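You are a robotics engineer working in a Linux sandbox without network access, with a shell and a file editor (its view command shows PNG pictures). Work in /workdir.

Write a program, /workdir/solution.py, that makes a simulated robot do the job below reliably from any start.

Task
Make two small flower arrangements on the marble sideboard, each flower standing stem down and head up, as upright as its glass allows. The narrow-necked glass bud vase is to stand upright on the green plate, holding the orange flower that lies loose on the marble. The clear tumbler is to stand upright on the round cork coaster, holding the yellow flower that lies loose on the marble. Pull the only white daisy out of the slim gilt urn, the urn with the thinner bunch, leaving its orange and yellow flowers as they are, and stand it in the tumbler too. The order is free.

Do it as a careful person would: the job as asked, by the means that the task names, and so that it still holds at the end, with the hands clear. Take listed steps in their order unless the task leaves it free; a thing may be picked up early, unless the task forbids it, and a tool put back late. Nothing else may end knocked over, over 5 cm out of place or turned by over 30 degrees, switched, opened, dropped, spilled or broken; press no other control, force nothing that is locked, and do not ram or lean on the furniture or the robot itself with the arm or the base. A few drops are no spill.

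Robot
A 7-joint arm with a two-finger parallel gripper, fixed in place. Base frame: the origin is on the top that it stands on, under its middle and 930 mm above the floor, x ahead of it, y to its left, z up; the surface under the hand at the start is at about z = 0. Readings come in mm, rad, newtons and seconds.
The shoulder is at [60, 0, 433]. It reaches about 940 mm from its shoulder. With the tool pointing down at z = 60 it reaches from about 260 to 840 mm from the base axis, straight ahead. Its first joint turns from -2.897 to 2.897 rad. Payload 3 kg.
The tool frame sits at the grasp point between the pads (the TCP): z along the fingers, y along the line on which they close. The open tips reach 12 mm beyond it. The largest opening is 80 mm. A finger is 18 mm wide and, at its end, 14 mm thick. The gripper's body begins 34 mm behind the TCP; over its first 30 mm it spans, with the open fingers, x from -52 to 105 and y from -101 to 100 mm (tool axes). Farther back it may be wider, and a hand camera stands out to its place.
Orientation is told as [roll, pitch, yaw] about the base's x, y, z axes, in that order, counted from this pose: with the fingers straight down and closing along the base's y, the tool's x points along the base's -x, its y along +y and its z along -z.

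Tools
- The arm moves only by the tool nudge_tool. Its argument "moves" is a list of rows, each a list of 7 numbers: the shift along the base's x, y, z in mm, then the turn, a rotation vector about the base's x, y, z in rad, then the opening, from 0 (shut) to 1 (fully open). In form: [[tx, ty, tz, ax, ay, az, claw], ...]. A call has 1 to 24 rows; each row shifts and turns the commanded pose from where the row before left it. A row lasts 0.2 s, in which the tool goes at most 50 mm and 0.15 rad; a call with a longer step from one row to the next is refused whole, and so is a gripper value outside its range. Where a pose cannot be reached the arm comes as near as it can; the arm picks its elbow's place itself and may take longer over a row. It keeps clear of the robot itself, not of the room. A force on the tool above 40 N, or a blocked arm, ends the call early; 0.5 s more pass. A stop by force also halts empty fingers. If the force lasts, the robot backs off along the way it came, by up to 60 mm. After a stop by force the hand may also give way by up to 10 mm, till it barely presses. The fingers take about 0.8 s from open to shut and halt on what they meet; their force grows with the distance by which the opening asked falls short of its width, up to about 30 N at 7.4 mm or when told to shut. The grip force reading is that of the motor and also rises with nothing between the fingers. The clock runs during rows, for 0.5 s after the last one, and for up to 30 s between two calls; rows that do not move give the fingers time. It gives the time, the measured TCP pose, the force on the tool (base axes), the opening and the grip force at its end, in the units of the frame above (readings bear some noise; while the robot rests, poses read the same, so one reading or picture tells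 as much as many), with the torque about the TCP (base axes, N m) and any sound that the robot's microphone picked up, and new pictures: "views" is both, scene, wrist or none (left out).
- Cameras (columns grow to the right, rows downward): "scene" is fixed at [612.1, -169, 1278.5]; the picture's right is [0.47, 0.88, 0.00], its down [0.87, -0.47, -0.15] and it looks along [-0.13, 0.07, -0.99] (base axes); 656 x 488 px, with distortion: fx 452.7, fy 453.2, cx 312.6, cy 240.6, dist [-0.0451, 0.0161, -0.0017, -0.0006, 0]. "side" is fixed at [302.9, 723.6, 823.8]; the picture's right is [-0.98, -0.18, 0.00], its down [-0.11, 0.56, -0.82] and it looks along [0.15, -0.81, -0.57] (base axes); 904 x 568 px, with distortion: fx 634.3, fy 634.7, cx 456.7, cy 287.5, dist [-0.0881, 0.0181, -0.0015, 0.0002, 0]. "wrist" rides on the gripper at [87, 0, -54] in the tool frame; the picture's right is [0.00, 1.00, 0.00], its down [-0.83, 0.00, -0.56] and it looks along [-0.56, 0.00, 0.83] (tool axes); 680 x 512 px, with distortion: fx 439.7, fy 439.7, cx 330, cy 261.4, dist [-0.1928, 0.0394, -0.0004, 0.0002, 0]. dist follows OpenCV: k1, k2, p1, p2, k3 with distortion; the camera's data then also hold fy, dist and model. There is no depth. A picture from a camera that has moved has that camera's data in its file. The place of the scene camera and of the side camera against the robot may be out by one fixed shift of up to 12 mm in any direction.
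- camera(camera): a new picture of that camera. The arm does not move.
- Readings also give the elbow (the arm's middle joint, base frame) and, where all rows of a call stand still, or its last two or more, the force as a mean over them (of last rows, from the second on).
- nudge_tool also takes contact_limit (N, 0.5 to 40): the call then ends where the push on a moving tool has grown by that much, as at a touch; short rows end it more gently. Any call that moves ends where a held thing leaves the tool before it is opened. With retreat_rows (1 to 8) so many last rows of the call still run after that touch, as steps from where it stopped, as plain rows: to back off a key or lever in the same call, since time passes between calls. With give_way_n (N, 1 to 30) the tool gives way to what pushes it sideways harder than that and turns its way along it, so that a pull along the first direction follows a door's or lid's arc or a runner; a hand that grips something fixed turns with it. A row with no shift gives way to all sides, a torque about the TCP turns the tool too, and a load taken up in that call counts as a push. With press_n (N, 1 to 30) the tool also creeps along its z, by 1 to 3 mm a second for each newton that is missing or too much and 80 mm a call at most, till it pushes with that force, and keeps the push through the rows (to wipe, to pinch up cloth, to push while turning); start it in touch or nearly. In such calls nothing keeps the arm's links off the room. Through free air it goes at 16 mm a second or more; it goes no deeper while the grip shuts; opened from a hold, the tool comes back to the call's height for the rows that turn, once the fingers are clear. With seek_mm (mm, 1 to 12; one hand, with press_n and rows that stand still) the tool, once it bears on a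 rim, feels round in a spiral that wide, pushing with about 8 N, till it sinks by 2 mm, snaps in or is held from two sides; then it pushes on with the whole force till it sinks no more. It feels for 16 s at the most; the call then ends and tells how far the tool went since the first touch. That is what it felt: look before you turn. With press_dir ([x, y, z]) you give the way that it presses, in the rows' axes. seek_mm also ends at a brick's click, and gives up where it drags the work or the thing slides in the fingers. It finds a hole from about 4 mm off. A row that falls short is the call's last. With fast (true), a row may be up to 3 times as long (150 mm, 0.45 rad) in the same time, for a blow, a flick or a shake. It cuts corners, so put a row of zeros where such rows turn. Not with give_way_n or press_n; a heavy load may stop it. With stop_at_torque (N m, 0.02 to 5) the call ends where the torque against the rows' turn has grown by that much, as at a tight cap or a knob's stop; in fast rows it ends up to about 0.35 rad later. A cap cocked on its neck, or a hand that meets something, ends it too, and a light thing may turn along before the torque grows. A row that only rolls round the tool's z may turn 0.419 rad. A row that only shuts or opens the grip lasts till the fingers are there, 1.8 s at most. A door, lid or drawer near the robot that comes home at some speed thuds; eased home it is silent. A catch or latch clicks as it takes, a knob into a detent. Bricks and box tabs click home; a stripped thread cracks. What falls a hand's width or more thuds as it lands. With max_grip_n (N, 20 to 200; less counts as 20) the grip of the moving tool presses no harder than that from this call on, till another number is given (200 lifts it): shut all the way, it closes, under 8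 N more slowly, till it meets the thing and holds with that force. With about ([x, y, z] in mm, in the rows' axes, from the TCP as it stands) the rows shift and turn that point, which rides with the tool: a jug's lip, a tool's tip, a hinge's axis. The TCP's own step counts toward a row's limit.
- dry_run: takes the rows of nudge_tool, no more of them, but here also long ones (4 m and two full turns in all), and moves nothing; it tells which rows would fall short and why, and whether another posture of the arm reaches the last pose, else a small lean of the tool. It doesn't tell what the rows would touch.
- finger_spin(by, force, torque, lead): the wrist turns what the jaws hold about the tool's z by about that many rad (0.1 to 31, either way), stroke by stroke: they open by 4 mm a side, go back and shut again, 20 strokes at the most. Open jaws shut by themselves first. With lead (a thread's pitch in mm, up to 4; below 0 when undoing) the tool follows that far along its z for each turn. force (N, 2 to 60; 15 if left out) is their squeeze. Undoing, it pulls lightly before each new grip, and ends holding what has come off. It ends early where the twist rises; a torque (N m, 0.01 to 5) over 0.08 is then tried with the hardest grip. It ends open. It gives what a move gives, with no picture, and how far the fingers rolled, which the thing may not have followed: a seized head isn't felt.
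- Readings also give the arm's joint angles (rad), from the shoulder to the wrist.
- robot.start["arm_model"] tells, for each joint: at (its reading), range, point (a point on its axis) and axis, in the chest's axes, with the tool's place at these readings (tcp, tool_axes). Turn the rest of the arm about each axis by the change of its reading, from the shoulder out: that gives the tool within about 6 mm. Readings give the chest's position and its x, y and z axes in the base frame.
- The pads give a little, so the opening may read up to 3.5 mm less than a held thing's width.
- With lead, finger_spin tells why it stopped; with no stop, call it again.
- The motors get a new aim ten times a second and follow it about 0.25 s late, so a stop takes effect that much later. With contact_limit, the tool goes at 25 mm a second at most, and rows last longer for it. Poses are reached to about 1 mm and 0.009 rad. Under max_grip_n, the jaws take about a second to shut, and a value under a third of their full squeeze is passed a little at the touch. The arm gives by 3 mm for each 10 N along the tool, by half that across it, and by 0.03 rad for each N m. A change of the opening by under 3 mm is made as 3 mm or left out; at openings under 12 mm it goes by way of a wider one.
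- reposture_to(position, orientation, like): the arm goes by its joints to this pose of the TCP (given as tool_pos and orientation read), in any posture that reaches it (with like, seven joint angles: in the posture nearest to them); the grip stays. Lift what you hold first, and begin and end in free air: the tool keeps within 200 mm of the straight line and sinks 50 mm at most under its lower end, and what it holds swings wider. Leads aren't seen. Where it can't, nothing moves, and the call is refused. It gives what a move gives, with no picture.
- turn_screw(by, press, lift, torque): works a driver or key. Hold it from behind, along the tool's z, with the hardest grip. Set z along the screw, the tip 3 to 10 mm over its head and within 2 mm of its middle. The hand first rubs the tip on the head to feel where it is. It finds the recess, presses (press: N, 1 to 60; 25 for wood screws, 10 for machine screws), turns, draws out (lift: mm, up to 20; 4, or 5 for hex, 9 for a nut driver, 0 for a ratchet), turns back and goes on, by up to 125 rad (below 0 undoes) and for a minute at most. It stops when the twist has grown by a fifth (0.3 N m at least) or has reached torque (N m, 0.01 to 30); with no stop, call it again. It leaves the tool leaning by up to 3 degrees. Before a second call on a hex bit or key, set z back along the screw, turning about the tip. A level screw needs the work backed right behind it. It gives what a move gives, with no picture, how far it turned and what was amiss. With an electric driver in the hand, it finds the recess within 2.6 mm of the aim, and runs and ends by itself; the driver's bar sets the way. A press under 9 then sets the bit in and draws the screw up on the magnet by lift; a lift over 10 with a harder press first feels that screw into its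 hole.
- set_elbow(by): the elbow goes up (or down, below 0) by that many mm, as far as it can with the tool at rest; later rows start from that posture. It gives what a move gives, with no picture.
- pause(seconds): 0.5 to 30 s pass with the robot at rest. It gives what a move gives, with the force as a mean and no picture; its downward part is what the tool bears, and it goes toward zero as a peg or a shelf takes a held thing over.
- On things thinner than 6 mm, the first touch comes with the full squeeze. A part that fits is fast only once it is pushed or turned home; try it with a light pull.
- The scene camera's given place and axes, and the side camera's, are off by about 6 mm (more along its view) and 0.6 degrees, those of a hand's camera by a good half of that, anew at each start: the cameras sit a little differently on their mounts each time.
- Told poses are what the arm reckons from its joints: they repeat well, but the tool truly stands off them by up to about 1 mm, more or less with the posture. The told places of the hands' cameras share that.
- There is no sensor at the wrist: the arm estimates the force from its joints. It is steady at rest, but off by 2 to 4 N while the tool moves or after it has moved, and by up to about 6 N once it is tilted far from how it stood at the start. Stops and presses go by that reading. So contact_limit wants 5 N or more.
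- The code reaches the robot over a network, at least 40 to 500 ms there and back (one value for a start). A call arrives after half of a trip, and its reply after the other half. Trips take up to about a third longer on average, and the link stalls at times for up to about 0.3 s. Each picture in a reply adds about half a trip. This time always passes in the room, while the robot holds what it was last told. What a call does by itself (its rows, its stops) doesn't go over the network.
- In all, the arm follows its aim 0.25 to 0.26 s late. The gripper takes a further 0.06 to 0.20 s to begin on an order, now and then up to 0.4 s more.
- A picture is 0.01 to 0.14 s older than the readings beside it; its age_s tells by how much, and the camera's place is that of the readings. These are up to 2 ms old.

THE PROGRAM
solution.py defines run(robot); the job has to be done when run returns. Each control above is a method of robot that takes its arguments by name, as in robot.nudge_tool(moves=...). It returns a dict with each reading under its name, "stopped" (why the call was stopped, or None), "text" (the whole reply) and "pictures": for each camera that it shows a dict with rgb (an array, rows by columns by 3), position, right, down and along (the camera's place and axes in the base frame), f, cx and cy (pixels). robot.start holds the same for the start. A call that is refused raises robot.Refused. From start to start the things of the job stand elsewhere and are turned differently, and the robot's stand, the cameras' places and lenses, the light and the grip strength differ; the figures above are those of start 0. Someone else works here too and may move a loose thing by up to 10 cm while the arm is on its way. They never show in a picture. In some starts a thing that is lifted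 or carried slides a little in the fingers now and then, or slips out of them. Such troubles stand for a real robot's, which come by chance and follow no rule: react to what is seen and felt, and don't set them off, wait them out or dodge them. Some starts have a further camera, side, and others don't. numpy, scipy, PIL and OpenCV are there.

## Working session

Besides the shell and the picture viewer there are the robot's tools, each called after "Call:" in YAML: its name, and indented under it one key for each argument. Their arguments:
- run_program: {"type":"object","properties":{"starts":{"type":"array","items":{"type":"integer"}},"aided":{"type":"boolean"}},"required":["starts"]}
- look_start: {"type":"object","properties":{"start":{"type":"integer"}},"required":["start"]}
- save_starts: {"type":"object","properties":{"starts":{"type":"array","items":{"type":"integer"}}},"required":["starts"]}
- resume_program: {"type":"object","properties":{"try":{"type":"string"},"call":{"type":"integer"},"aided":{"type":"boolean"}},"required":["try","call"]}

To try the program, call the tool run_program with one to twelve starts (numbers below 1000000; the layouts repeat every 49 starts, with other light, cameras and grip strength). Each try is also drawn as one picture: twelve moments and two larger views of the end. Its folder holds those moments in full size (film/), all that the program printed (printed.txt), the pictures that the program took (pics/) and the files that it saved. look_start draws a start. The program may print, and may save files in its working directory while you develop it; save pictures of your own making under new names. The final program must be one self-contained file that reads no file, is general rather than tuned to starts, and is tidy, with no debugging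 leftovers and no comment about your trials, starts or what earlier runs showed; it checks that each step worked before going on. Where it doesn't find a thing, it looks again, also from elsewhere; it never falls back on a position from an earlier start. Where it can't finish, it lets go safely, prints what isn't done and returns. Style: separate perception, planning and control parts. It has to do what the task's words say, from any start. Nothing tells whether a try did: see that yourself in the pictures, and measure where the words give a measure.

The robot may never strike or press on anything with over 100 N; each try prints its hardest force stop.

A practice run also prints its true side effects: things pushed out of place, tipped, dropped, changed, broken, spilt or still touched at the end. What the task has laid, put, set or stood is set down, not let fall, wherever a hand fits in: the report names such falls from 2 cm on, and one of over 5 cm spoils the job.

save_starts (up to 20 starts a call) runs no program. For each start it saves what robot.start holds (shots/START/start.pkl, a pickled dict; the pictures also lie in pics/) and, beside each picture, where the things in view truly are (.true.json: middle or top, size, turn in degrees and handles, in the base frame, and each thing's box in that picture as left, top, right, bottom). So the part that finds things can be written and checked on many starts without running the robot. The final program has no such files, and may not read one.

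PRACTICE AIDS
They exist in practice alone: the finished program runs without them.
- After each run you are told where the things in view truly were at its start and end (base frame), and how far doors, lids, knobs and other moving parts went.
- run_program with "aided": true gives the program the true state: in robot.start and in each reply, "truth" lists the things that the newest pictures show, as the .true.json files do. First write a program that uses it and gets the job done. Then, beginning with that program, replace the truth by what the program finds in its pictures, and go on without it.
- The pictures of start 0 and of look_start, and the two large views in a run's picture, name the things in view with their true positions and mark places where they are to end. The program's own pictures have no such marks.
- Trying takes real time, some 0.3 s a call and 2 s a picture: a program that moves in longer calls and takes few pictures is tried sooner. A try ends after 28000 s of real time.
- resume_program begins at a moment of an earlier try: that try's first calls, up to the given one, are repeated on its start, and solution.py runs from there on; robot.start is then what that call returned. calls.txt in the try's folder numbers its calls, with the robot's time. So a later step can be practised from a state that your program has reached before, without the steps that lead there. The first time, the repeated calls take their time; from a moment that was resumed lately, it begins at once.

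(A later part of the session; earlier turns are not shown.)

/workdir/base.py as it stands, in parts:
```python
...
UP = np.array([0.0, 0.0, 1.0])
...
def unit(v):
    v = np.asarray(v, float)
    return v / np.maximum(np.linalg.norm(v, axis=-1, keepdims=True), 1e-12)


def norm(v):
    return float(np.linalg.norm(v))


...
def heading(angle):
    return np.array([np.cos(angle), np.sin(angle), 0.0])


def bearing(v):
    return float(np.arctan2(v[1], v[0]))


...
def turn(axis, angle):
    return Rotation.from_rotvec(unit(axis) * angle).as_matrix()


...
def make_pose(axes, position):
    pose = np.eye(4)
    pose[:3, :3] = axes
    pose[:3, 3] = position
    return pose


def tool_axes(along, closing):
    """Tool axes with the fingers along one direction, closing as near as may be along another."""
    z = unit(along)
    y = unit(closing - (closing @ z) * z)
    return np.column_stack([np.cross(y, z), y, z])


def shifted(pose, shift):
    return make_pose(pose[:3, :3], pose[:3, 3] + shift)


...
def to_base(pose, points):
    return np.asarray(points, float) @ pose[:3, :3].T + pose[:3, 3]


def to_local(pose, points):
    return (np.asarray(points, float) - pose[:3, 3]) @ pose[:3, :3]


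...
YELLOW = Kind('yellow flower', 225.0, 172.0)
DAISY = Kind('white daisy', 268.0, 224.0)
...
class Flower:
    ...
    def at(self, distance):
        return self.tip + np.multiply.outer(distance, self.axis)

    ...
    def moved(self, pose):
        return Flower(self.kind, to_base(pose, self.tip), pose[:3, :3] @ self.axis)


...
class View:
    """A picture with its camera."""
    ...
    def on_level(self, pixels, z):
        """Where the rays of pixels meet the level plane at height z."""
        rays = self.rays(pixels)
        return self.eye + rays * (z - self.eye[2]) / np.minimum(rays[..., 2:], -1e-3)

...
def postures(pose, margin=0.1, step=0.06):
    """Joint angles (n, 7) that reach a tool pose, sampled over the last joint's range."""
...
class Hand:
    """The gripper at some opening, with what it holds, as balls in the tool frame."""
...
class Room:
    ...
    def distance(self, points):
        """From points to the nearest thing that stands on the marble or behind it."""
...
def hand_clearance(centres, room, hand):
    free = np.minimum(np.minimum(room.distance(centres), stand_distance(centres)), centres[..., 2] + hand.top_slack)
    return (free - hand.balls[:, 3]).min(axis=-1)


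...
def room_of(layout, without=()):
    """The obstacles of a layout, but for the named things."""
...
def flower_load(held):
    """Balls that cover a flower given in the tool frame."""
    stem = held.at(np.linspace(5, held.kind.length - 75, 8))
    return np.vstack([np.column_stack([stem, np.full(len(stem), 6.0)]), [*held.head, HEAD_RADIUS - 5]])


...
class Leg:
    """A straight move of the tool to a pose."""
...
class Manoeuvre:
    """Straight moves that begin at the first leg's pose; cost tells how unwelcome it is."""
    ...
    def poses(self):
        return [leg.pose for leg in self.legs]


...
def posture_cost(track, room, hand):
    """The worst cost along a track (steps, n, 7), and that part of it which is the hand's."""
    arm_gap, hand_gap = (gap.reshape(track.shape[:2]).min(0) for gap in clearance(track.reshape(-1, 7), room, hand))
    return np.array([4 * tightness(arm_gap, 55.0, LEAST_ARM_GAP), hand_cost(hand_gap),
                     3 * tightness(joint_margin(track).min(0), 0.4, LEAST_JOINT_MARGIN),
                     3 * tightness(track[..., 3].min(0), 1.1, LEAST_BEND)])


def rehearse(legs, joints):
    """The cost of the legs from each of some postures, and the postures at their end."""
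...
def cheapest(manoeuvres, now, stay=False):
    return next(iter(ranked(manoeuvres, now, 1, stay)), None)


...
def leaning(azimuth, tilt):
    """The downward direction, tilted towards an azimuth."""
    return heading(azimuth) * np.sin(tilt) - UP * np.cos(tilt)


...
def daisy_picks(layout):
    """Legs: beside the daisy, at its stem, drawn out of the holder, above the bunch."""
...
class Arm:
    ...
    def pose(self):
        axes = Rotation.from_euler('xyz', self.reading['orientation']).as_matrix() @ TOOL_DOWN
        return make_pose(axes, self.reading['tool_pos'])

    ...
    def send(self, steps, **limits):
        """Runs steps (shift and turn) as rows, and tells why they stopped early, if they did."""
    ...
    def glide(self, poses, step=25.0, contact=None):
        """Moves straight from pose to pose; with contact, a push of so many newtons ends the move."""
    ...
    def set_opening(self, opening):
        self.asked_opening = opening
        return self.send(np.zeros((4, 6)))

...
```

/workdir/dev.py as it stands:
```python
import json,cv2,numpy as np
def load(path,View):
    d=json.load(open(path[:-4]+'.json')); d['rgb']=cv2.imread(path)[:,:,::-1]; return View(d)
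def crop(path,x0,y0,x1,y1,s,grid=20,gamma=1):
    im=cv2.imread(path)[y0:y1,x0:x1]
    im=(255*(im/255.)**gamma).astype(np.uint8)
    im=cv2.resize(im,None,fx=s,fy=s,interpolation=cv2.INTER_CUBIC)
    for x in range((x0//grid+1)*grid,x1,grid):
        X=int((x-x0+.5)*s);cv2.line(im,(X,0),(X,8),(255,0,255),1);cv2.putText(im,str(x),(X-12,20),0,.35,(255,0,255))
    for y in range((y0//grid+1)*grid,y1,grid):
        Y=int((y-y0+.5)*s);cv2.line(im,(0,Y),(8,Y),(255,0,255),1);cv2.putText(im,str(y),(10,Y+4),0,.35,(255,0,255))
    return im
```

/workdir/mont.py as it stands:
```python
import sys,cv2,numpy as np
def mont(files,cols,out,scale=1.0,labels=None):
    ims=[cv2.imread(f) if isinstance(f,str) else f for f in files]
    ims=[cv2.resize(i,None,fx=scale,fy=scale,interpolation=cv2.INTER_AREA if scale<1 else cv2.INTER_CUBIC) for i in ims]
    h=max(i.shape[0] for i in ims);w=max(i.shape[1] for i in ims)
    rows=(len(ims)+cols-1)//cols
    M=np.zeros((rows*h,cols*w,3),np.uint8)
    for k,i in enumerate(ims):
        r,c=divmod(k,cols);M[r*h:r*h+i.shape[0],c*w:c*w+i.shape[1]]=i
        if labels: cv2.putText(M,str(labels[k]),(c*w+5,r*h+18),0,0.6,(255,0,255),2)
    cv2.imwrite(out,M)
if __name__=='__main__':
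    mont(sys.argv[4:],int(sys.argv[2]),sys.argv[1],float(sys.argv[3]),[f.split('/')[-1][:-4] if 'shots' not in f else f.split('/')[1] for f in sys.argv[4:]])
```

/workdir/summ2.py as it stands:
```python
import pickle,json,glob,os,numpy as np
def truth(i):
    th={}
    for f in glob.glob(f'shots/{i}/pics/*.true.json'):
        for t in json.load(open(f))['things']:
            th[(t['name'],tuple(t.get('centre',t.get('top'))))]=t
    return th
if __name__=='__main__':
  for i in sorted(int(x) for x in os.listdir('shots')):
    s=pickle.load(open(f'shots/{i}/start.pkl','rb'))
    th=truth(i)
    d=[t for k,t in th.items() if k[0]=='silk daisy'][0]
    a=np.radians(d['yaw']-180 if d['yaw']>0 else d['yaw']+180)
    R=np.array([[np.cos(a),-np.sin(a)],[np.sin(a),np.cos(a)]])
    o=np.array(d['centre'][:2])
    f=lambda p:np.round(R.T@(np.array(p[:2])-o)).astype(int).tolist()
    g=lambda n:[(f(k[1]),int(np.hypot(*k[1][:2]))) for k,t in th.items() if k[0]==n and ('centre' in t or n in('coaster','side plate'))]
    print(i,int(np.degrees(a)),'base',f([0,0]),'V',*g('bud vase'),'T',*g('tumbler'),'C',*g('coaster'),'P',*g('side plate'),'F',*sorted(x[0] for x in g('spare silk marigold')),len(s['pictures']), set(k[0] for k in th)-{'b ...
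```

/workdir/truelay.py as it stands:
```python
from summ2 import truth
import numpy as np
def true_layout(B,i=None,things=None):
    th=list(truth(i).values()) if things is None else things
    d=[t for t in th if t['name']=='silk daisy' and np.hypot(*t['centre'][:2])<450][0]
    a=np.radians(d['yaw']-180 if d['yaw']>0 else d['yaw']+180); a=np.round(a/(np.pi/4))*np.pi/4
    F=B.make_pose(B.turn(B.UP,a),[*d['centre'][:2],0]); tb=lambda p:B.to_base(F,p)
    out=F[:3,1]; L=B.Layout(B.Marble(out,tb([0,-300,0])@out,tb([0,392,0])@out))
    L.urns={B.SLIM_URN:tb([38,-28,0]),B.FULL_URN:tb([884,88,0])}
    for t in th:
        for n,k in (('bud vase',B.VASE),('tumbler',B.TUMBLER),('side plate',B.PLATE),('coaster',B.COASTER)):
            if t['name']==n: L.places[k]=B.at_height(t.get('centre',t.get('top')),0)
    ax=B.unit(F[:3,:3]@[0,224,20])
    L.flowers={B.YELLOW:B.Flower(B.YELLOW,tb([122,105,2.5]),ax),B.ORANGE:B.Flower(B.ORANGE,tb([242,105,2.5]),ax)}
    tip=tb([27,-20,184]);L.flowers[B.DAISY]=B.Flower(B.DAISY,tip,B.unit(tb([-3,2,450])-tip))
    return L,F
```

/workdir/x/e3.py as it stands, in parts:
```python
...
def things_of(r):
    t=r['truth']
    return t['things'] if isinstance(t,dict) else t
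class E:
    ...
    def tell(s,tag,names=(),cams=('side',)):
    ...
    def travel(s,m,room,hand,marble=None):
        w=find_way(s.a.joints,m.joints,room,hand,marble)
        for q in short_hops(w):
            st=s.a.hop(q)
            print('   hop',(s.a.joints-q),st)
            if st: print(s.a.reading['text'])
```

Call:
resume_program:
  try: "006_start0"
  call: 97
  aided: true

```text
start 0: the program ran to its end; ended at 277 s after 97 calls; force stops 0; side effects: none; picture: runs/009_start0/film.png
truly, at the start (base frame, mm): spare silk marigold middle [480.0, 34.0, 13.0], turned 180.0 degrees; bud vase top [465.0, -167.0, 12.0], turned -162.0 degrees; bud vase middle [465.0, -167.0, 75.0], turned -162.0 degrees; side plate top [643.0, 84.0, 6.0], turned -171.0 degrees; tumbler middle [896.0, -172.0, 46.0], turned -65.0 degrees; coaster top [660.0, -156.0, 6.0], turned -75.0 degrees; silk daisy middle [238.0, -185.0, 319.0], turned -180.0 degrees; tumbler top [896.0, -172.0, 12.0], turned -65.0 degrees; spare silk marigold middle [360.0, 34.0, 13.0], turned 180.0 degrees; silk marigold middle [277.0, -307.0, 288.0], turned 180.0 degrees; silk marigold middle [331.0, -282.0, 285.0], turned 180.0 degrees; silk marigold middle [353.0, -243.0, 282.0], turned -180.0 degrees; silk marigold middle [218.0, -284.0, 283.0], turned -180.0 degrees; silk marigold middle [343.0, -176.0, 288.0], turned 180.0 degrees; silk marigold middle [192.0, -252.0, 281.0], turned 180.0 degrees; silk marigold middle [320.0, -301.0, 250.0], turned 180.0 degrees
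truly, at the end (base frame, mm): spare silk marigold middle [645.0, 86.0, 133.0], turned 164.0 degrees; bud vase top [642.0, 85.0, 18.0], turned -162.0 degrees; bud vase middle [642.0, 85.0, 81.0], turned -162.0 degrees; side plate top [643.0, 84.0, 6.0], turned -171.0 degrees; tumbler middle [657.0, -162.0, 52.0], turned -70.0 degrees; coaster top [660.0, -156.0, 6.0], turned -75.0 degrees; silk daisy middle [238.0, -185.0, 319.0], turned -180.0 degrees; tumbler top [656.0, -162.0, 18.0], turned -70.0 degrees; spare silk marigold middle [699.0, -153.0, 110.0], turned 63.0 degrees; coaster middle [660.0, -156.0, 3.0], turned -75.0 degrees; side plate middle [643.0, 84.0, 10.0], turned -171.0 degrees; silk daisy middle [1012.0, -95.0, 253.0], turned -180.0 degrees; silk marigold middle [1015.0, -166.0, 254.0], turned 180.0 degrees; silk marigold middle [1008.0, -59.0, 275.0], turned -180.0 degrees; silver drawer middle [750.0, -24.0, -116.0], slid to 0.0 (shut 0.0, open 400.0); silk marigold middle [1019.0, -38.0, 251.0], turned -180.0 degrees
truly, parts that move: silver drawer slides from 0 (shut) to 400 (open) mm: 0 at the start, 0 to 0 on the way, 0 at the end
(29.5, 35, 0) held out 36.8 side 0.2 z 126.0 tilt 4 yaw 45.0 T [656.0, -162.0] 0
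          free out 36.1 side -0.5 z 126.0 tilt 4 yaw 45.0 T [656.0, -162.0] 0
(29.5, 34, 0) held out 36.1 side -0.5 z 127.0 tilt 3 yaw 46.0 T [656.0, -162.0] 0
          free out 36.8 side -1.2 z 126.0 tilt 4 yaw 46.0 T [656.0, -162.0] 0
(29.5, 33, 0) held out 34.7 side -0.5 z 126.0 tilt 3 yaw 46.0 T [656.0, -162.0] 0
          free out 36.1 side -1.9 z 126.0 tilt 4 yaw 46.0 T [656.0, -162.0] 0
(29.5, 31.5, 0) held out 31.8 side -1.9 z 127.0 tilt 2 yaw 46.0 T [656.0, -162.0] 0
          free out 37.5 side -3.3 z 126.0 tilt 6 yaw 47.0 T [656.0, -162.0] 0
(29.5, 35, 3) held out 37.5 side -3.3 z 129.0 tilt 5 yaw 46.0 T [656.0, -162.0] 0
          free out 36.9 side -23.8 z 104.0 tilt 40 yaw 63.0 T [657.0, -162.0] 0
(27, 35, 0) held out 36.9 side -23.8 z 104.0 tilt 40 yaw 63.0 T [657.0, -162.0] 0
          free out 36.9 side -23.8 z 104.0 tilt 40 yaw 63.0 T [657.0, -162.0] 0
(27, 33.5, 0) held out 36.9 side -23.8 z 104.0 tilt 40 yaw 63.0 T [657.0, -162.0] 0
          free out 36.9 side -23.8 z 104.0 tilt 40 yaw 63.0 T [657.0, -162.0] 0
(24, 35, 0) held out 36.9 side -23.8 z 104.0 tilt 40 yaw 63.0 T [657.0, -162.0] 0
          free out 36.9 side -23.8 z 104.0 tilt 40 yaw 63.0 T [657.0, -162.0] 0
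(21, 35, 0) held out 36.9 side -23.8 z 104.0 tilt 40 yaw 63.0 T [657.0, -162.0] 0
          free out 36.9 side -23.8 z 104.0 tilt 40 yaw 63.0 T [657.0, -162.0] 0
(18, 35, 0) held out 36.9 side -23.8 z 104.0 tilt 40 yaw 63.0 T [657.0, -162.0] 0
          free out 36.9 side -23.8 z 104.0 tilt 40 yaw 63.0 T [657.0, -162.0] 0
(14, 35, 0) held out 36.9 side -23.8 z 104.0 tilt 40 yaw 63.0 T [657.0, -162.0] 0
          free out 36.9 side -23.8 z 104.0 tilt 40 yaw 63.0 T [657.0, -162.0] 0
(29.5, 37, 0) held out 36.9 side -23.8 z 104.0 tilt 40 yaw 63.0 T [657.0, -162.0] 0
          free out 36.9 side -23.8 z 104.0 tilt 40 yaw 63.0 T [657.0, -162.0] 0
```

```bash
cd /workdir; cat > x/e4run.py <<'EOF'
def run(robot):
    e=E(robot); a=e.a; a.asked_opening=0
    a.send(np.zeros((1,6)))
    T=np.array([656.,-162,6]); n='spare silk marigold'
    ax=np.array([-np.cos(.089),0,-np.sin(.089)]); h=Flower(YELLOW,np.array([0,0,2.])-172*ax,ax)
    az0=bearing(a.pose[:3,2])
    def stance(az,tip_out,rim_out,dz=0):
        axis=unit(heading(az)*(rim_out-tip_out)+UP*78); tip=T+UP*(12+dz)+heading(az)*tip_out
        axes=tool_axes(axis,heading(az0+np.pi/2)*np.sign(a.pose[:3,1]@heading(az0+np.pi/2)))@tool_axes(h.axis,np.array([0,1.,0])).T
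        return make_pose(axes,tip-axes@h.tip)
    def where(az):
        p=robot.camera(camera='side')
        ts=[t for t in things_of(p) if t['name']==n and 'centre' in t]
        t=min(ts,key=lambda t:norm(np.array(t['centre'])-T)); g=[t for t in things_of(p) if t['name']=='tumbler' and 'centre' in t]
        d=np.array(t['centre'])-T
        return f"out {d@heading(az):.1f} side {d@heading(az+np.pi/2):.1f} z {d[2]} tilt {t['tilt']} yaw {t['yaw']} T {g[0]['centre'][:2] if g else None} {g[0]['tilt'] if g else ''} {t['foot_top_z']}"
    az=az0
    g=stance(az,-10,34,1)
    a.glide([shifted(g,UP*6)],10); a.glide([g],3)
    print('held',where(az)); a.set_opening(40); robot.pause(seconds=3); print('          free',where(az))
    a.glide([shifted(a.pose,-a.pose[:3,2]*60+UP*30)],10); print(where(az))
EOF
cat base.py x/e3.py x/e4run.py > solution.py; python3 -c "import solution"
```

```text
(no output)
```

Call:
resume_program:
  try: "006_start0"
  call: 97
  aided: true

```text
start 0: the program ran to its end; ended at 155 s after 9 calls; force stops 0; side effects: none; picture: runs/010_start0/film.png
truly, at the start (base frame, mm): spare silk marigold middle [480.0, 34.0, 13.0], turned 180.0 degrees; bud vase top [465.0, -167.0, 12.0], turned -162.0 degrees; bud vase middle [465.0, -167.0, 75.0], turned -162.0 degrees; side plate top [643.0, 84.0, 6.0], turned -171.0 degrees; tumbler middle [896.0, -172.0, 46.0], turned -65.0 degrees; coaster top [660.0, -156.0, 6.0], turned -75.0 degrees; silk daisy middle [238.0, -185.0, 319.0], turned -180.0 degrees; tumbler top [896.0, -172.0, 12.0], turned -65.0 degrees; spare silk marigold middle [360.0, 34.0, 13.0], turned 180.0 degrees; silk marigold middle [277.0, -307.0, 288.0], turned 180.0 degrees; silk marigold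 middle [331.0, -282.0, 285.0], turned 180.0 degrees; silk marigold middle [353.0, -243.0, 282.0], turned -180.0 degrees; silk marigold middle [218.0, -284.0, 283.0], turned -180.0 degrees; silk marigold middle [343.0, -176.0, 288.0], turned 180.0 degrees; silk marigold middle [192.0, -252.0, 281.0], turned 180.0 degrees; silk marigold middle [320.0, -301.0, 250.0], turned 180.0 degrees
truly, at the end (base frame, mm): spare silk marigold middle [645.0, 86.0, 133.0], turned 164.0 degrees; bud vase top [642.0, 85.0, 18.0], turned -162.0 degrees; bud vase middle [642.0, 85.0, 81.0], turned -162.0 degrees; side plate top [643.0, 84.0, 6.0], turned -171.0 degrees; tumbler middle [656.0, -162.0, 52.0], turned -70.0 degrees; coaster top [660.0, -156.0, 6.0], turned -75.0 degrees; silk daisy middle [238.0, -185.0, 319.0], turned -180.0 degrees; tumbler top [656.0, -162.0, 18.0], turned -70.0 degrees; spare silk marigold middle [687.0, -191.0, 108.0], turned 46.0 degrees; coaster middle [660.0, -156.0, 3.0], turned -75.0 degrees; silk marigold middle [353.0, -211.0, 251.0], turned -180.0 degrees; silk marigold middle [350.0, -166.0, 251.0], turned 180.0 degrees; silk marigold middle [1015.0, -166.0, 254.0], turned 180.0 degrees; silk daisy middle [1012.0, -95.0, 253.0], turned -180.0 degrees; silk marigold middle [349.0, -269.0, 254.0], turned -180.0 degrees; silk marigold middle [353.0, -243.0, 282.0], turned -180.0 degrees
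truly, parts that move: silver drawer slides from 0 (shut) to 400 (open) mm: 0 at the start, 0 to 0 on the way, 0 at the end
held out 46.7 side 0.3 z 113.0 tilt 30 yaw 45.0 T [656.0, -162.0] 0 [8.0, 230.0]
          free out 42.4 side 1.7 z 102.0 tilt 40 yaw 46.0 T [656.0, -162.0] 0 [6.0, 210.0]
out 42.4 side 1.7 z 102.0 tilt 40 yaw 46.0 T [656.0, -162.0] 0 [6.0, 210.0]
```

```bash
cd /workdir; python3 - <<'EOF'
s=open('runs/007_start0/solution.py').read()
s+='''    a.glide([shifted(a.pose,-a.pose[:3,2]*60+UP*30)],10); print(where())
'''
open('solution.py','w').write(s)
EOF
tail -12 solution.py
```

```text
        ts=[t for t in things_of(p) if t['name']==n and 'centre' in t]
        t=min(ts,key=lambda t:norm(np.array(t['centre'])-T)); g=[t for t in things_of(p) if t['name']=='tumbler' and 'centre' in t]
        print('    flower',t['centre'],t['tilt'],t['yaw'],'tumbler',g[0]['centre'] if g else None); return t
    for daz,to,ro in ((0,27,34),(.15,27,34),(-.15,27,34),(.3,24,34),(0,21,34),(0,17,34),(0,10,34)):
        g=stance(az0+daz,to,ro)
        print('stance',daz,to,ro)
        a.glide([shifted(g,UP*6-heading(az0)*4)],10); a.glide([g],3); a.glide([g],3)
        print('    expect',h.moved(a.pose).at(115)); where()
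        a.set_opening(14); robot.pause(seconds=4); t=where()
        if t['tilt']>15+ (34-to)/2: break
        a.set_opening(0); where()
    a.glide([shifted(a.pose,-a.pose[:3,2]*60+UP*30)],10); print(where())
```

Call:
resume_program:
  try: "006_start0"
  call: 97
  aided: true

```text
start 0: the program ran to its end; ended at 156 s after 10 calls; force stops 0; side effects: spare flower leans, it doesn't stand upright; picture: runs/011_start0/film.png
truly, at the start (base frame, mm): spare silk marigold middle [480.0, 34.0, 13.0], turned 180.0 degrees; bud vase top [465.0, -167.0, 12.0], turned -162.0 degrees; bud vase middle [465.0, -167.0, 75.0], turned -162.0 degrees; side plate top [643.0, 84.0, 6.0], turned -171.0 degrees; tumbler middle [896.0, -172.0, 46.0], turned -65.0 degrees; coaster top [660.0, -156.0, 6.0], turned -75.0 degrees; silk daisy middle [238.0, -185.0, 319.0], turned -180.0 degrees; tumbler top [896.0, -172.0, 12.0], turned -65.0 degrees; spare silk marigold middle [360.0, 34.0, 13.0], turned 180.0 degrees; silk marigold middle [277.0, -307.0, 288.0], turned 180.0 degrees; silk marigold middle [331.0, -282.0, 285.0], turned 180.0 degrees; silk marigold middle [353.0, -243.0, 282.0], turned -180.0 degrees; silk marigold middle [218.0, -284.0, 283.0], turned -180.0 degrees; silk marigold middle [343.0, -176.0, 288.0], turned 180.0 degrees; silk marigold middle [192.0, -252.0, 281.0], turned 180.0 degrees; silk marigold middle [320.0, -301.0, 250.0], turned 180.0 degrees
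truly, at the end (base frame, mm): spare silk marigold middle [645.0, 86.0, 133.0], turned 164.0 degrees; bud vase top [642.0, 85.0, 18.0], turned -162.0 degrees; bud vase middle [642.0, 85.0, 81.0], turned -162.0 degrees; side plate top [643.0, 84.0, 6.0], turned -171.0 degrees; tumbler middle [656.0, -162.0, 52.0], turned -70.0 degrees; coaster top [660.0, -156.0, 6.0], turned -75.0 degrees; silk daisy middle [238.0, -185.0, 319.0], turned -180.0 degrees; tumbler top [656.0, -162.0, 18.0], turned -70.0 degrees; spare silk marigold middle [687.0, -192.0, 108.0], turned 43.0 degrees; coaster middle [660.0, -156.0, 3.0], turned -75.0 degrees; silk marigold middle [353.0, -211.0, 251.0], turned -180.0 degrees; silk marigold middle [350.0, -166.0, 251.0], turned 180.0 degrees; silk marigold middle [343.0, -176.0, 288.0], turned 180.0 degrees; silk marigold middle [353.0, -243.0, 282.0], turned -180.0 degrees; silk marigold middle [349.0, -269.0, 254.0], turned -180.0 degrees; side plate middle [643.0, 84.0, 10.0], turned -171.0 degrees
stance 0 27 34
    expect [ 682.58 -188.56  133.16]
    flower [682.0, -188.0, 133.0] 5 45.0 tumbler [656.0, -162.0, 52.0]
    flower [687.0, -192.0, 108.0] 41 43.0 tumbler [656.0, -162.0, 52.0]
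    flower [687.0, -192.0, 108.0] 41 43.0 tumbler [656.0, -162.0, 52.0]
{'name': 'spare silk marigold', 'centre': [687.0, -192.0, 108.0], 'size': [47.0, 45.0, 230.0], 'yaw': 43.0, 'tilt': 41, 'foot_top_z': [6.0, 211.0]}
```

```bash
cd /workdir; cat > t.py <<'EOF'
import base as B,sys
from base import *
from truelay import true_layout
np.set_printoptions(precision=2,suppress=True,linewidth=200)
for i in (0,4,21,47):
    L,F=true_layout(B,i); print('start',i,'base',to_local(F,[0,0,0]),'yaw',np.degrees(bearing(F[:3,0])))
    for m in daisy_picks(L):
        z=F[:3,:3].T@m.legs[1].pose[:3,2]
        gaps=[float(hand_clearance(to_base(leg.pose, leg.hand.balls[:, :3]), leg.room, leg.hand)) for leg in m.legs]
        if min(gaps)<0: continue
        Q=postures(m.legs[0].pose,step=.12)
        s=''
        if len(Q):
            c=posture_cost(Q[None],m.legs[0].room,m.legs[0].hand); s=str(np.isfinite(c).sum(1))+str(np.min(c.sum(0)))
            c,_=rehearse(m.legs,Q); s+=' '+str(c.min())
        print(f'  az {np.degrees(bearing(z)):.0f} pitch {np.degrees(np.arcsin(-z[2])):.0f}',np.round(gaps),len(Q),s)
EOF
python3 t.py
```

```text
start 0 base [-238.  185.    0.] yaw 0.0
start 4 base [-138.  235.    0.] yaw 0.0
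start 21 base [-239.    234.76    0.  ] yaw -45.00000000000001
start 47 base [-239.    234.76    0.  ] yaw 45.00000000000001
```

```bash
cd /workdir; cat > t.py <<'EOF'
import base as B,sys
from base import *
from truelay import true_layout
np.set_printoptions(precision=2,suppress=True,linewidth=200)
L,F=true_layout(B,0)
for m in daisy_picks(L)[::3]:
    z=F[:3,:3].T@m.legs[1].pose[:3,2]
    leg=m.legs[1]; c=to_base(leg.pose, leg.hand.balls[:, :3]); g=leg.room.distance(c)-leg.hand.balls[:,3]
    print(f'  az {np.degrees(bearing(z)):.0f} pitch {np.degrees(np.arcsin(-z[2])):.0f} x up {leg.pose[2,0]:.2f}',g.min().round(),leg.hand.balls[g.argmin()])
EOF
python3 t.py
```

```text
  az 0 pitch 15 x up 0.96 -41.0 [-36.   0. -60.  27.]
  az 30 pitch 22 x up 0.92 -27.0 [-36.   0. -60.  27.]
  az 60 pitch 15 x up 0.96 -16.0 [-36.   0. -60.  27.]
  az 75 pitch 22 x up 0.92 -6.0 [  0. -84. -52.  21.]
  az 90 pitch 22 x up 0.92 -7.0 [  0. -84. -52.  21.]
  az 105 pitch 22 x up 0.92 -5.0 [  0. -84. -52.  21.]
  az 120 pitch 22 x up 0.93 -1.0 [  0. -84. -52.  21.]
  az 135 pitch 22 x up 0.93 6.0 [  0. -84. -52.  21.]
  az 150 pitch 22 x up 0.93 7.0 [  0.  84. -52.  21.]
  az 165 pitch 22 x up 0.93 0.0 [  0.  84. -52.  21.]
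  az 180 pitch 22 x up 0.92 -4.0 [  0.  84. -52.  21.]
  az -165 pitch 22 x up 0.92 -6.0 [  0.  84. -52.  21.]
  az -150 pitch 22 x up 0.92 -6.0 [  0.  84. -52.  21.]
  az -135 pitch 22 x up 0.92 -11.0 [-36.   0. -60.  27.]
  az -105 pitch 15 x up 0.96 -31.0 [-36.   0. -60.  27.]
  az -75 pitch 15 x up 0.96 -40.0 [-36.   0. -60.  27.]
  az -30 pitch 15 x up 0.97 -43.0 [-36.   0. -60.  27.]
```

```bash
cd /workdir; python3 - <<'EOF'
from dev import crop
from mont import mont
p='runs/006_start0/pics/'
mont([crop(p+'151_side.png',480,0,760,200,3,gamma=.6),crop(p+'153_wrist.png',200,80,480,380,2.4,gamma=.7),crop(p+'147_side.png',480,60,760,260,3,gamma=.6),crop(p+'154_side.png',480,0,760,200,3,gamma=.6)],2,'v/a.png')
EOF
sed -n 119,135p runs/006_start0/calls.txt
```

```text
119 167.7 s camera
120 170.1 s nudge_tool
121 170.2 s camera
122 170.5 s camera
123 174.3 s nudge_tool
124 174.6 s camera
125 174.8 s camera
126 179.4 s nudge_tool
127 179.6 s camera
128 179.9 s camera
129 184.3 s nudge_tool
130 184.6 s camera
131 184.8 s camera
```

View /workdir/v/a.png

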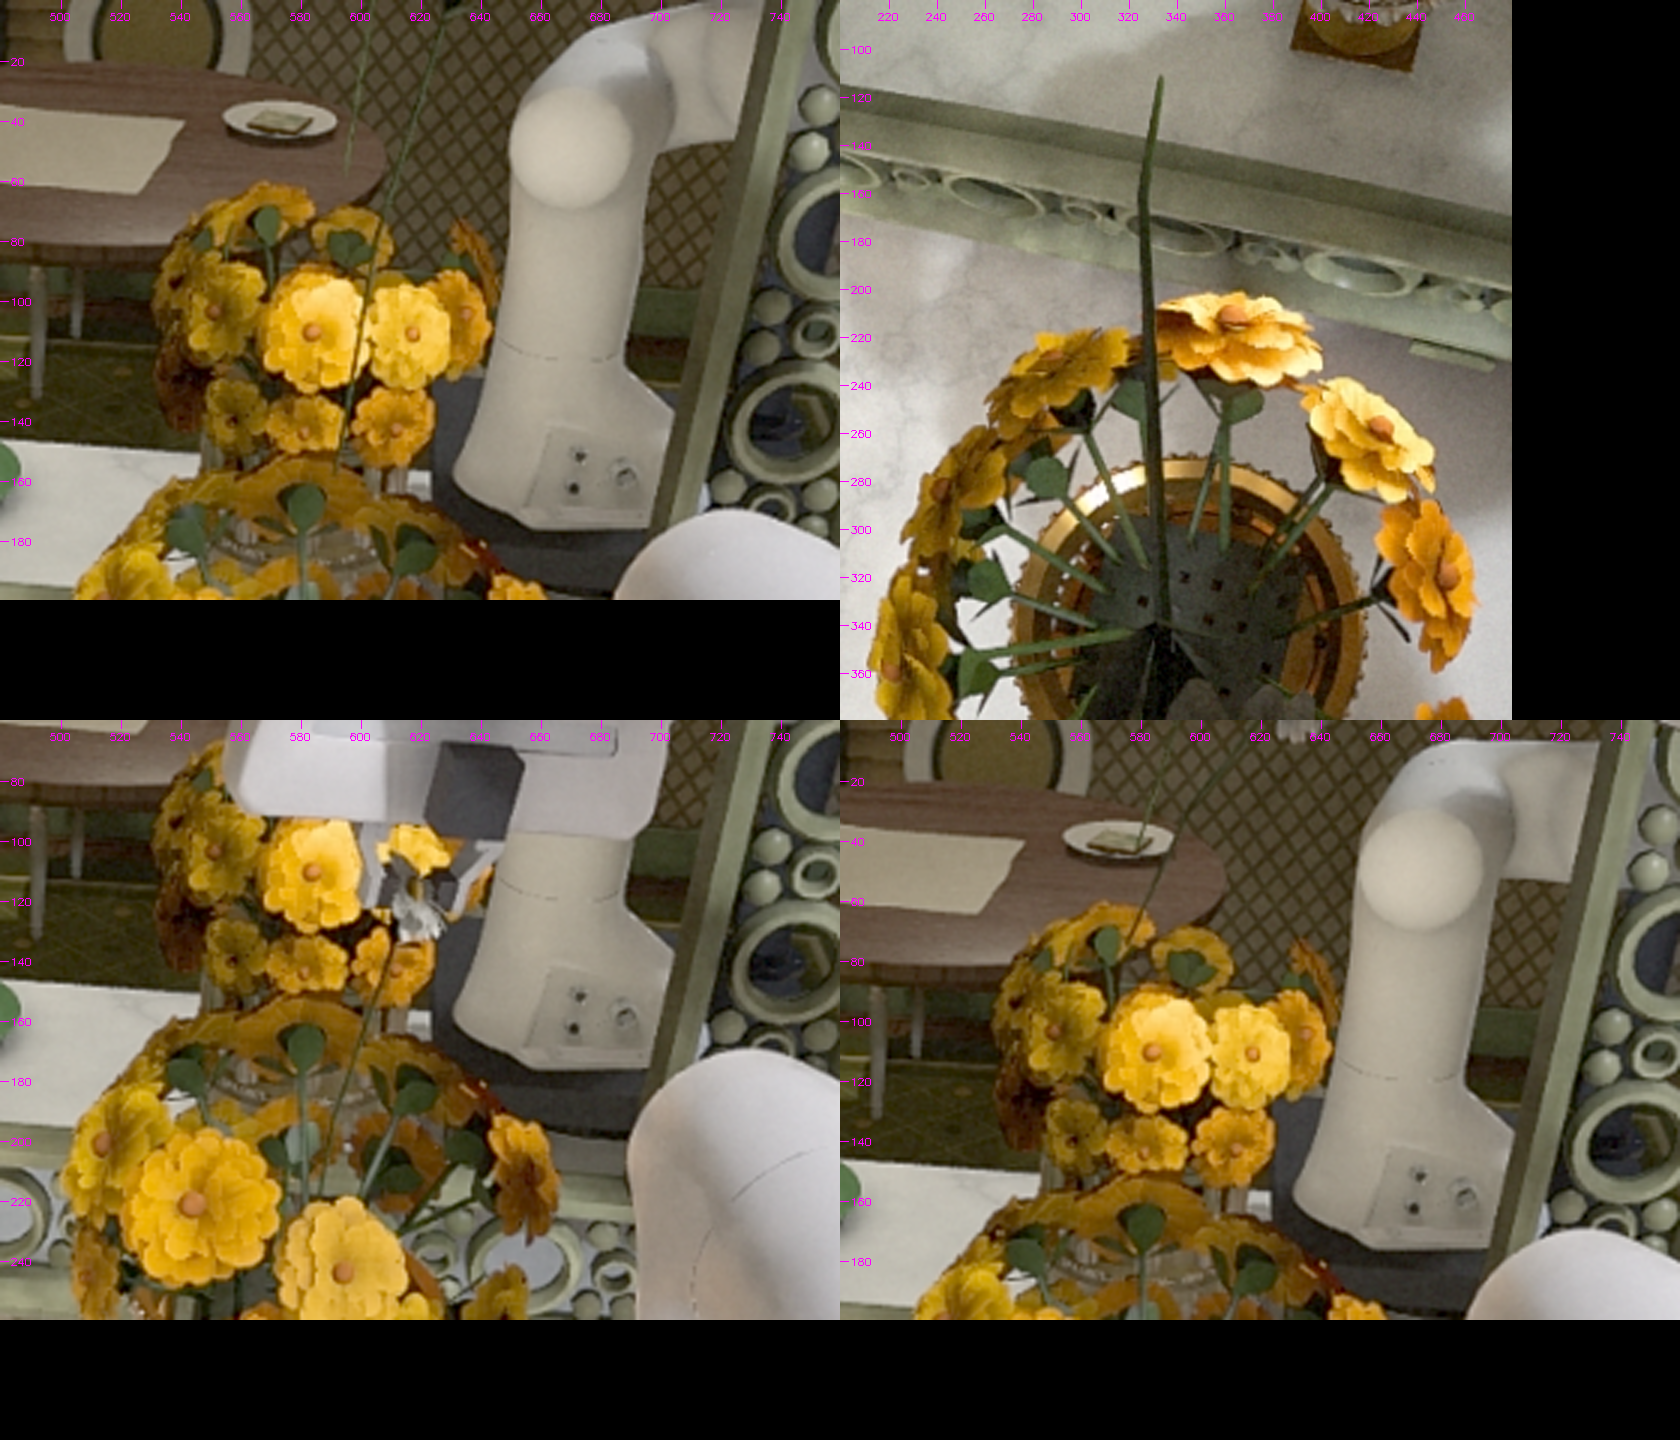

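```bash
cd /workdir; cat > t.py <<'EOF'
import base as B,sys
from base import *
from dev import load
from truelay import true_layout
np.set_printoptions(precision=1,suppress=True,linewidth=200)
p='runs/006_start0/pics/'
v=load(p+'153_wrist.png',View); w=load(p+'143_wrist.png',View)
for px in ((333,111),(326,165),(332,338)):
    for z in (183,235,250,260,417): print(px,z,w.on_level(np.array(px,float),z))
# widths
g=v.rgb.astype(float).mean(2)
for r in (125,140,155,175,185):
    row=g[r,318:342]; bg=(row[:4].mean()+row[-4:].mean())/2; print(r,((bg-row)/(bg-row.min())).sum())
L,F=true_layout(B,0)
d=L.flowers[DAISY]
for i in (0,4,21,47):
  L,F=true_layout(B,i); d=L.flowers[DAISY]; room=room_of(L,[DAISY]); hand=Hand(30); print(i)
  for azd in range(75,225,15):
    s=''
    for pitch in (22,29,36,43):
        along=leaning(np.radians(azd)+bearing(F[:3,0]),np.pi/2-np.radians(pitch))
        axes=tool_axes(along,np.cross(along,d.axis)); grip=make_pose(axes,d.at(226)-along*4)
        legs=[Leg(shifted(grip,-along*35),room,hand),Leg(grip,room,hand),Leg(shifted(grip,UP*70),room,hand),Leg(shifted(grip,UP*230),room,hand)]
        gaps=min(float(hand_clearance(to_base(leg.pose, leg.hand.balls[:, :3]), leg.room, leg.hand)) for leg in legs)
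        Q=postures(legs[0].pose,step=.12); c=rehearse(legs,Q)[0].min() if len(Q) else -1
        s+=f'   p{pitch} palm {np.degrees(np.arcsin(-along@d.axis)):3.0f} gap {gaps:3.0f} n {len(Q):3d} c {c:4.1f}'
    print('  ',azd,s)
EOF
python3 t.py
```

```text
(333, 111) 183 [ 262.7 -206.2  183. ]
(333, 111) 235 [ 261.  -215.1  235. ]
(333, 111) 250 [ 260.5 -217.6  250. ]
(333, 111) 260 [ 260.2 -219.3  260. ]
(333, 111) 417 [ 255. -246.  417.]
(326, 165) 183 [ 256.9 -165.4  183. ]
(326, 165) 235 [ 256.1 -180.8  235. ]
(326, 165) 250 [ 255.9 -185.2  250. ]
(326, 165) 260 [ 255.7 -188.2  260. ]
(326, 165) 417 [ 253.4 -234.5  417. ]
(332, 338) 183 [208.2  -8.4 183. ]
(332, 338) 235 [215.2 -48.8 235. ]
(332, 338) 250 [217.2 -60.5 250. ]
(332, 338) 260 [218.6 -68.2 260. ]
(332, 338) 417 [ 239.6 -190.2  417. ]
125 2.843258694616484
140 4.514970059880241
155 5.037300177619893
175 3.16180371352785
185 6.619894281595385
0
   75    p22 palm  19 gap -14 n  28 c  inf   p29 palm  26 gap  -1 n  28 c  inf   p36 palm  33 gap   8 n  28 c  inf   p43 palm  40 gap  13 n  29 c  inf
   90    p22 palm  17 gap  -8 n  32 c  inf   p29 palm  24 gap   2 n  33 c  inf   p36 palm  31 gap   8 n  34 c  inf   p43 palm  38 gap  14 n  33 c  inf
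   105    p22 palm  16 gap  -2 n  42 c  inf   p29 palm  23 gap   4 n  40 c  inf   p36 palm  30 gap  10 n  38 c  inf   p43 palm  37 gap  15 n  38 c  inf
   120    p22 palm  15 gap   2 n  47 c  inf   p29 palm  22 gap   8 n  46 c  inf   p36 palm  29 gap  14 n  42 c  inf   p43 palm  36 gap  19 n  39 c  inf
   135    p22 palm  14 gap   8 n  47 c  inf   p29 palm  21 gap  14 n  47 c  inf   p36 palm  28 gap  20 n  43 c  2.9   p43 palm  35 gap  25 n  40 c  0.8
   150    p22 palm  14 gap   9 n  48 c  3.7   p29 palm  21 gap  15 n  45 c  1.2   p36 palm  28 gap  21 n  44 c  0.5   p43 palm  35 gap  26 n  40 c  0.1
   165    p22 palm  15 gap   3 n  47 c  inf   p29 palm  22 gap   9 n  45 c  2.5   p36 palm  29 gap  15 n  42 c  1.3   p43 palm  36 gap  20 n  38 c  0.6
   180    p22 palm  16 gap  -2 n  48 c  inf   p29 palm  22 gap   5 n  44 c  3.6   p36 palm  29 gap  11 n  42 c  2.1   p43 palm  36 gap  16 n  39 c  1.1
   195    p22 palm  17 gap  -7 n  45 c  inf   p29 palm  24 gap   3 n  43 c  inf   p36 palm  31 gap   8 n  39 c  2.6   p43 palm  38 gap  14 n  37 c  1.5
   210    p22 palm  19 gap -13 n  42 c  inf   p29 palm  26 gap  -1 n  40 c  inf   p36 palm  32 gap   8 n  37 c  2.9   p43 palm  39 gap  13 n  34 c  1.8
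4
   75    p22 palm  19 gap -14 n  26 c  inf   p29 palm  26 gap  -1 n  27 c  inf   p36 palm  33 gap   8 n  27 c  inf   p43 palm  40 gap  13 n  29 c  inf
   90    p22 palm  17 gap  -8 n  24 c  inf   p29 palm  24 gap   2 n  26 c  inf   p36 palm  31 gap   8 n  27 c  inf   p43 palm  38 gap  14 n  28 c  inf
   105    p22 palm  16 gap  -2 n  35 c  inf   p29 palm  23 gap   4 n  29 c  inf   p36 palm  30 gap  10 n  31 c  inf   p43 palm  37 gap  15 n  32 c  inf
   120    p22 palm  15 gap   2 n  36 c  inf   p29 palm  22 gap   8 n  40 c  inf   p36 palm  29 gap  14 n  36 c  inf   p43 palm  36 gap  19 n  36 c  inf
   135    p22 palm  14 gap   8 n  47 c  inf   p29 palm  21 gap  14 n  44 c  inf   p36 palm  28 gap  20 n  40 c  2.9   p43 palm  35 gap  25 n  37 c  0.8
   150    p22 palm  14 gap   9 n  46 c  3.7   p29 palm  21 gap  15 n  43 c  1.2   p36 palm  28 gap  21 n  39 c  0.5   p43 palm  35 gap  26 n  36 c  0.1
   165    p22 palm  15 gap   3 n  44 c  inf   p29 palm  22 gap   9 n  40 c  2.5   p36 palm  29 gap  15 n  39 c  1.3   p43 palm  36 gap  20 n  36 c  0.6
   180    p22 palm  16 gap  -2 n  41 c  inf   p29 palm  22 gap   5 n  41 c  3.6   p36 palm  29 gap  11 n  37 c  2.3   p43 palm  36 gap  16 n  34 c  1.5
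   195    p22 palm  17 gap  -7 n  41 c  inf   p29 palm  24 gap   3 n  36 c  inf   p36 palm  31 gap   8 n  33 c  4.0   p43 palm  38 gap  14 n  32 c  3.1
   210    p22 palm  19 gap -13 n  36 c  inf   p29 palm  26 gap  -1 n  32 c  inf   p36 palm  32 gap   8 n  29 c  5.4   p43 palm  39 gap  13 n  26 c  4.5
21
   75    p22 palm  19 gap -14 n  35 c  inf   p29 palm  26 gap  -1 n  39 c  inf   p36 palm  33 gap   8 n  38 c  inf   p43 palm  40 gap  13 n  34 c  inf
   90    p22 palm  17 gap  -8 n  36 c  inf   p29 palm  24 gap   2 n  34 c  inf   p36 palm  31 gap   8 n  32 c  inf   p43 palm  38 gap  14 n  31 c  inf
   105    p22 palm  16 gap  -2 n  35 c  inf   p29 palm  23 gap   4 n  36 c  inf   p36 palm  30 gap  10 n  32 c  inf   p43 palm  37 gap  15 n  29 c  inf
   120    p22 palm  15 gap   2 n  37 c  inf   p29 palm  22 gap   8 n  35 c  inf   p36 palm  29 gap  14 n  34 c  inf   p43 palm  36 gap  19 n  27 c  inf
   135    p22 palm  14 gap   8 n  37 c  inf   p29 palm  21 gap  14 n  36 c  inf   p36 palm  28 gap  20 n  30 c  2.9   p43 palm  35 gap  25 n  24 c  0.8
   150    p22 palm  14 gap   9 n  40 c  3.7   p29 palm  21 gap  15 n  31 c  1.2   p36 palm  28 gap  21 n  24 c  0.5   p43 palm  35 gap  26 n  22 c  0.1
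   165    p22 palm  15 gap   3 n  37 c  inf   p29 palm  22 gap   9 n  32 c  2.5   p36 palm  29 gap  15 n  24 c  1.3   p43 palm  36 gap  20 n  22 c  0.6
   180    p22 palm  16 gap  -2 n  35 c  inf   p29 palm  22 gap   5 n  27 c  3.5   p36 palm  29 gap  11 n  25 c  2.1   p43 palm  36 gap  16 n  26 c  1.1
   195    p22 palm  17 gap  -7 n  31 c  inf   p29 palm  24 gap   3 n  30 c  inf   p36 palm  31 gap   8 n  29 c  2.6   p43 palm  38 gap  14 n  26 c  1.5
   210    p22 palm  19 gap -13 n  32 c  inf   p29 palm  26 gap  -1 n  30 c  inf   p36 palm  32 gap   8 n  28 c  2.7   p43 palm  39 gap  13 n  27 c  1.6
47
   75    p22 palm  19 gap -14 n  45 c  inf   p29 palm  26 gap  -1 n  42 c  inf   p36 palm  33 gap   8 n  39 c  inf   p43 palm  40 gap  13 n  37 c  inf
   90    p22 palm  17 gap  -8 n  48 c  inf   p29 palm  24 gap   2 n  45 c  inf   p36 palm  31 gap   8 n  43 c  inf   p43 palm  38 gap  14 n  40 c  inf
   105    p22 palm  16 gap  -2 n  46 c  inf   p29 palm  23 gap   4 n  45 c  inf   p36 palm  30 gap  10 n  43 c  inf   p43 palm  37 gap  15 n  43 c  inf
   120    p22 palm  15 gap   2 n  47 c  inf   p29 palm  22 gap   8 n  46 c  inf   p36 palm  29 gap  14 n  45 c  inf   p43 palm  36 gap  19 n  41 c  inf
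   135    p22 palm  14 gap   8 n  48 c  inf   p29 palm  21 gap  14 n  48 c  inf   p36 palm  28 gap  20 n  44 c  2.9   p43 palm  35 gap  25 n  43 c  0.8
   150    p22 palm  14 gap   9 n  47 c  3.7   p29 palm  21 gap  15 n  46 c  1.2   p36 palm  28 gap  21 n  46 c  0.5   p43 palm  35 gap  26 n  42 c  0.1
   165    p22 palm  15 gap   3 n  45 c  inf   p29 palm  22 gap   9 n  45 c  2.5   p36 palm  29 gap  15 n  43 c  1.3   p43 palm  36 gap  20 n  40 c  0.6
   180    p22 palm  16 gap  -2 n  48 c  inf   p29 palm  22 gap   5 n  45 c  3.6   p36 palm  29 gap  11 n  43 c  2.1   p43 palm  36 gap  16 n  40 c  1.1
   195    p22 palm  17 gap  -7 n  45 c  inf   p29 palm  24 gap   3 n  42 c  inf   p36 palm  31 gap   8 n  39 c  2.6   p43 palm  38 gap  14 n  36 c  1.5
   210    p22 palm  19 gap -13 n  42 c  inf   p29 palm  26 gap  -1 n  39 c  inf   p36 palm  32 gap   8 n  36 c  2.7   p43 palm  39 gap  13 n  34 c  1.6
```

```bash
cd /workdir; grep -n " 69.3 s" runs/006_start0/calls.txt; cat > x/e5run.py <<'EOF'
def run(robot):
    e=E(robot); a=e.a
    L,F=true_layout([dict(name='silk daisy',centre=[238,-185,319],yaw=-180),dict(name='bud vase',centre=[642,85,81]),dict(name='tumbler',centre=[656,-162,52]),dict(name='side plate',top=[643,84,6]),dict(name='coaster',top=[660,-156,6])])
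    n='silk daisy'
    room=room_of(L,[DAISY]); hand=Hand(30)
    root=np.array([237,-187,417.]); axis=unit([-.135,.095,1])
    along=leaning(np.radians(148),np.radians(90-33))
    axes=tool_axes(along,np.cross(along,axis)); grip=make_pose(axes,root-axis*14-along*3)
    legs=[Leg(shifted(grip,-heading(np.radians(148))*35+UP*12),room,hand),Leg(grip,room,hand),Leg(shifted(grip,UP*70),room,hand),Leg(shifted(grip,UP*230),room,hand)]
    m=cheapest([Manoeuvre(legs)],a.joints)
    a.set_opening(30); e.travel(m,room_of(L),hand); e.tell('pre',[n],('wrist','side'))
    a.glide(m.poses[:2],6,contact=8); e.tell('at',[n],('wrist','side'))
    a.set_opening(0); e.tell('shut',[n,'silk marigold'],('wrist','side'))
    P=a.pose; print(P.tolist())
    a.glide(m.poses[2:3],5,contact=10); e.tell('out',[n],('wrist','side'))
    a.glide(m.poses[3:],10); e.tell('up',[n],('wrist','side'))
    h=L.flowers[DAISY].moved(np.linalg.inv(P))
    s=View(robot.camera(camera='side')['pictures']['side'])
    c=s.eye+s.axes[:,2]*400
    for ang in (0,np.pi/2,np.pi):
      opts=[]
      for sg in (1,-1):
        d=sg*s.axes[:,0]
        ax=tool_axes(d,turn(d,ang)@s.axes[:,2])@tool_axes(h.axis,np.array([0,1.,0])).T
        opts.append(Manoeuvre([Leg(make_pose(ax,c-ax@h.at(130)),room,Hand(5,flower_load(h)))]))
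      m=cheapest(opts,a.joints)
      if m is None: print('none'); continue
      e.travel(m,room,Hand(5,flower_load(h))); e.tell('show',[n],('side',)); print(a.pose.tolist())
EOF
cat base.py x/e3.py x/e5run.py > solution.py; python3 -c "import solution"
```

```text
46:46 69.3 s nudge_tool
```

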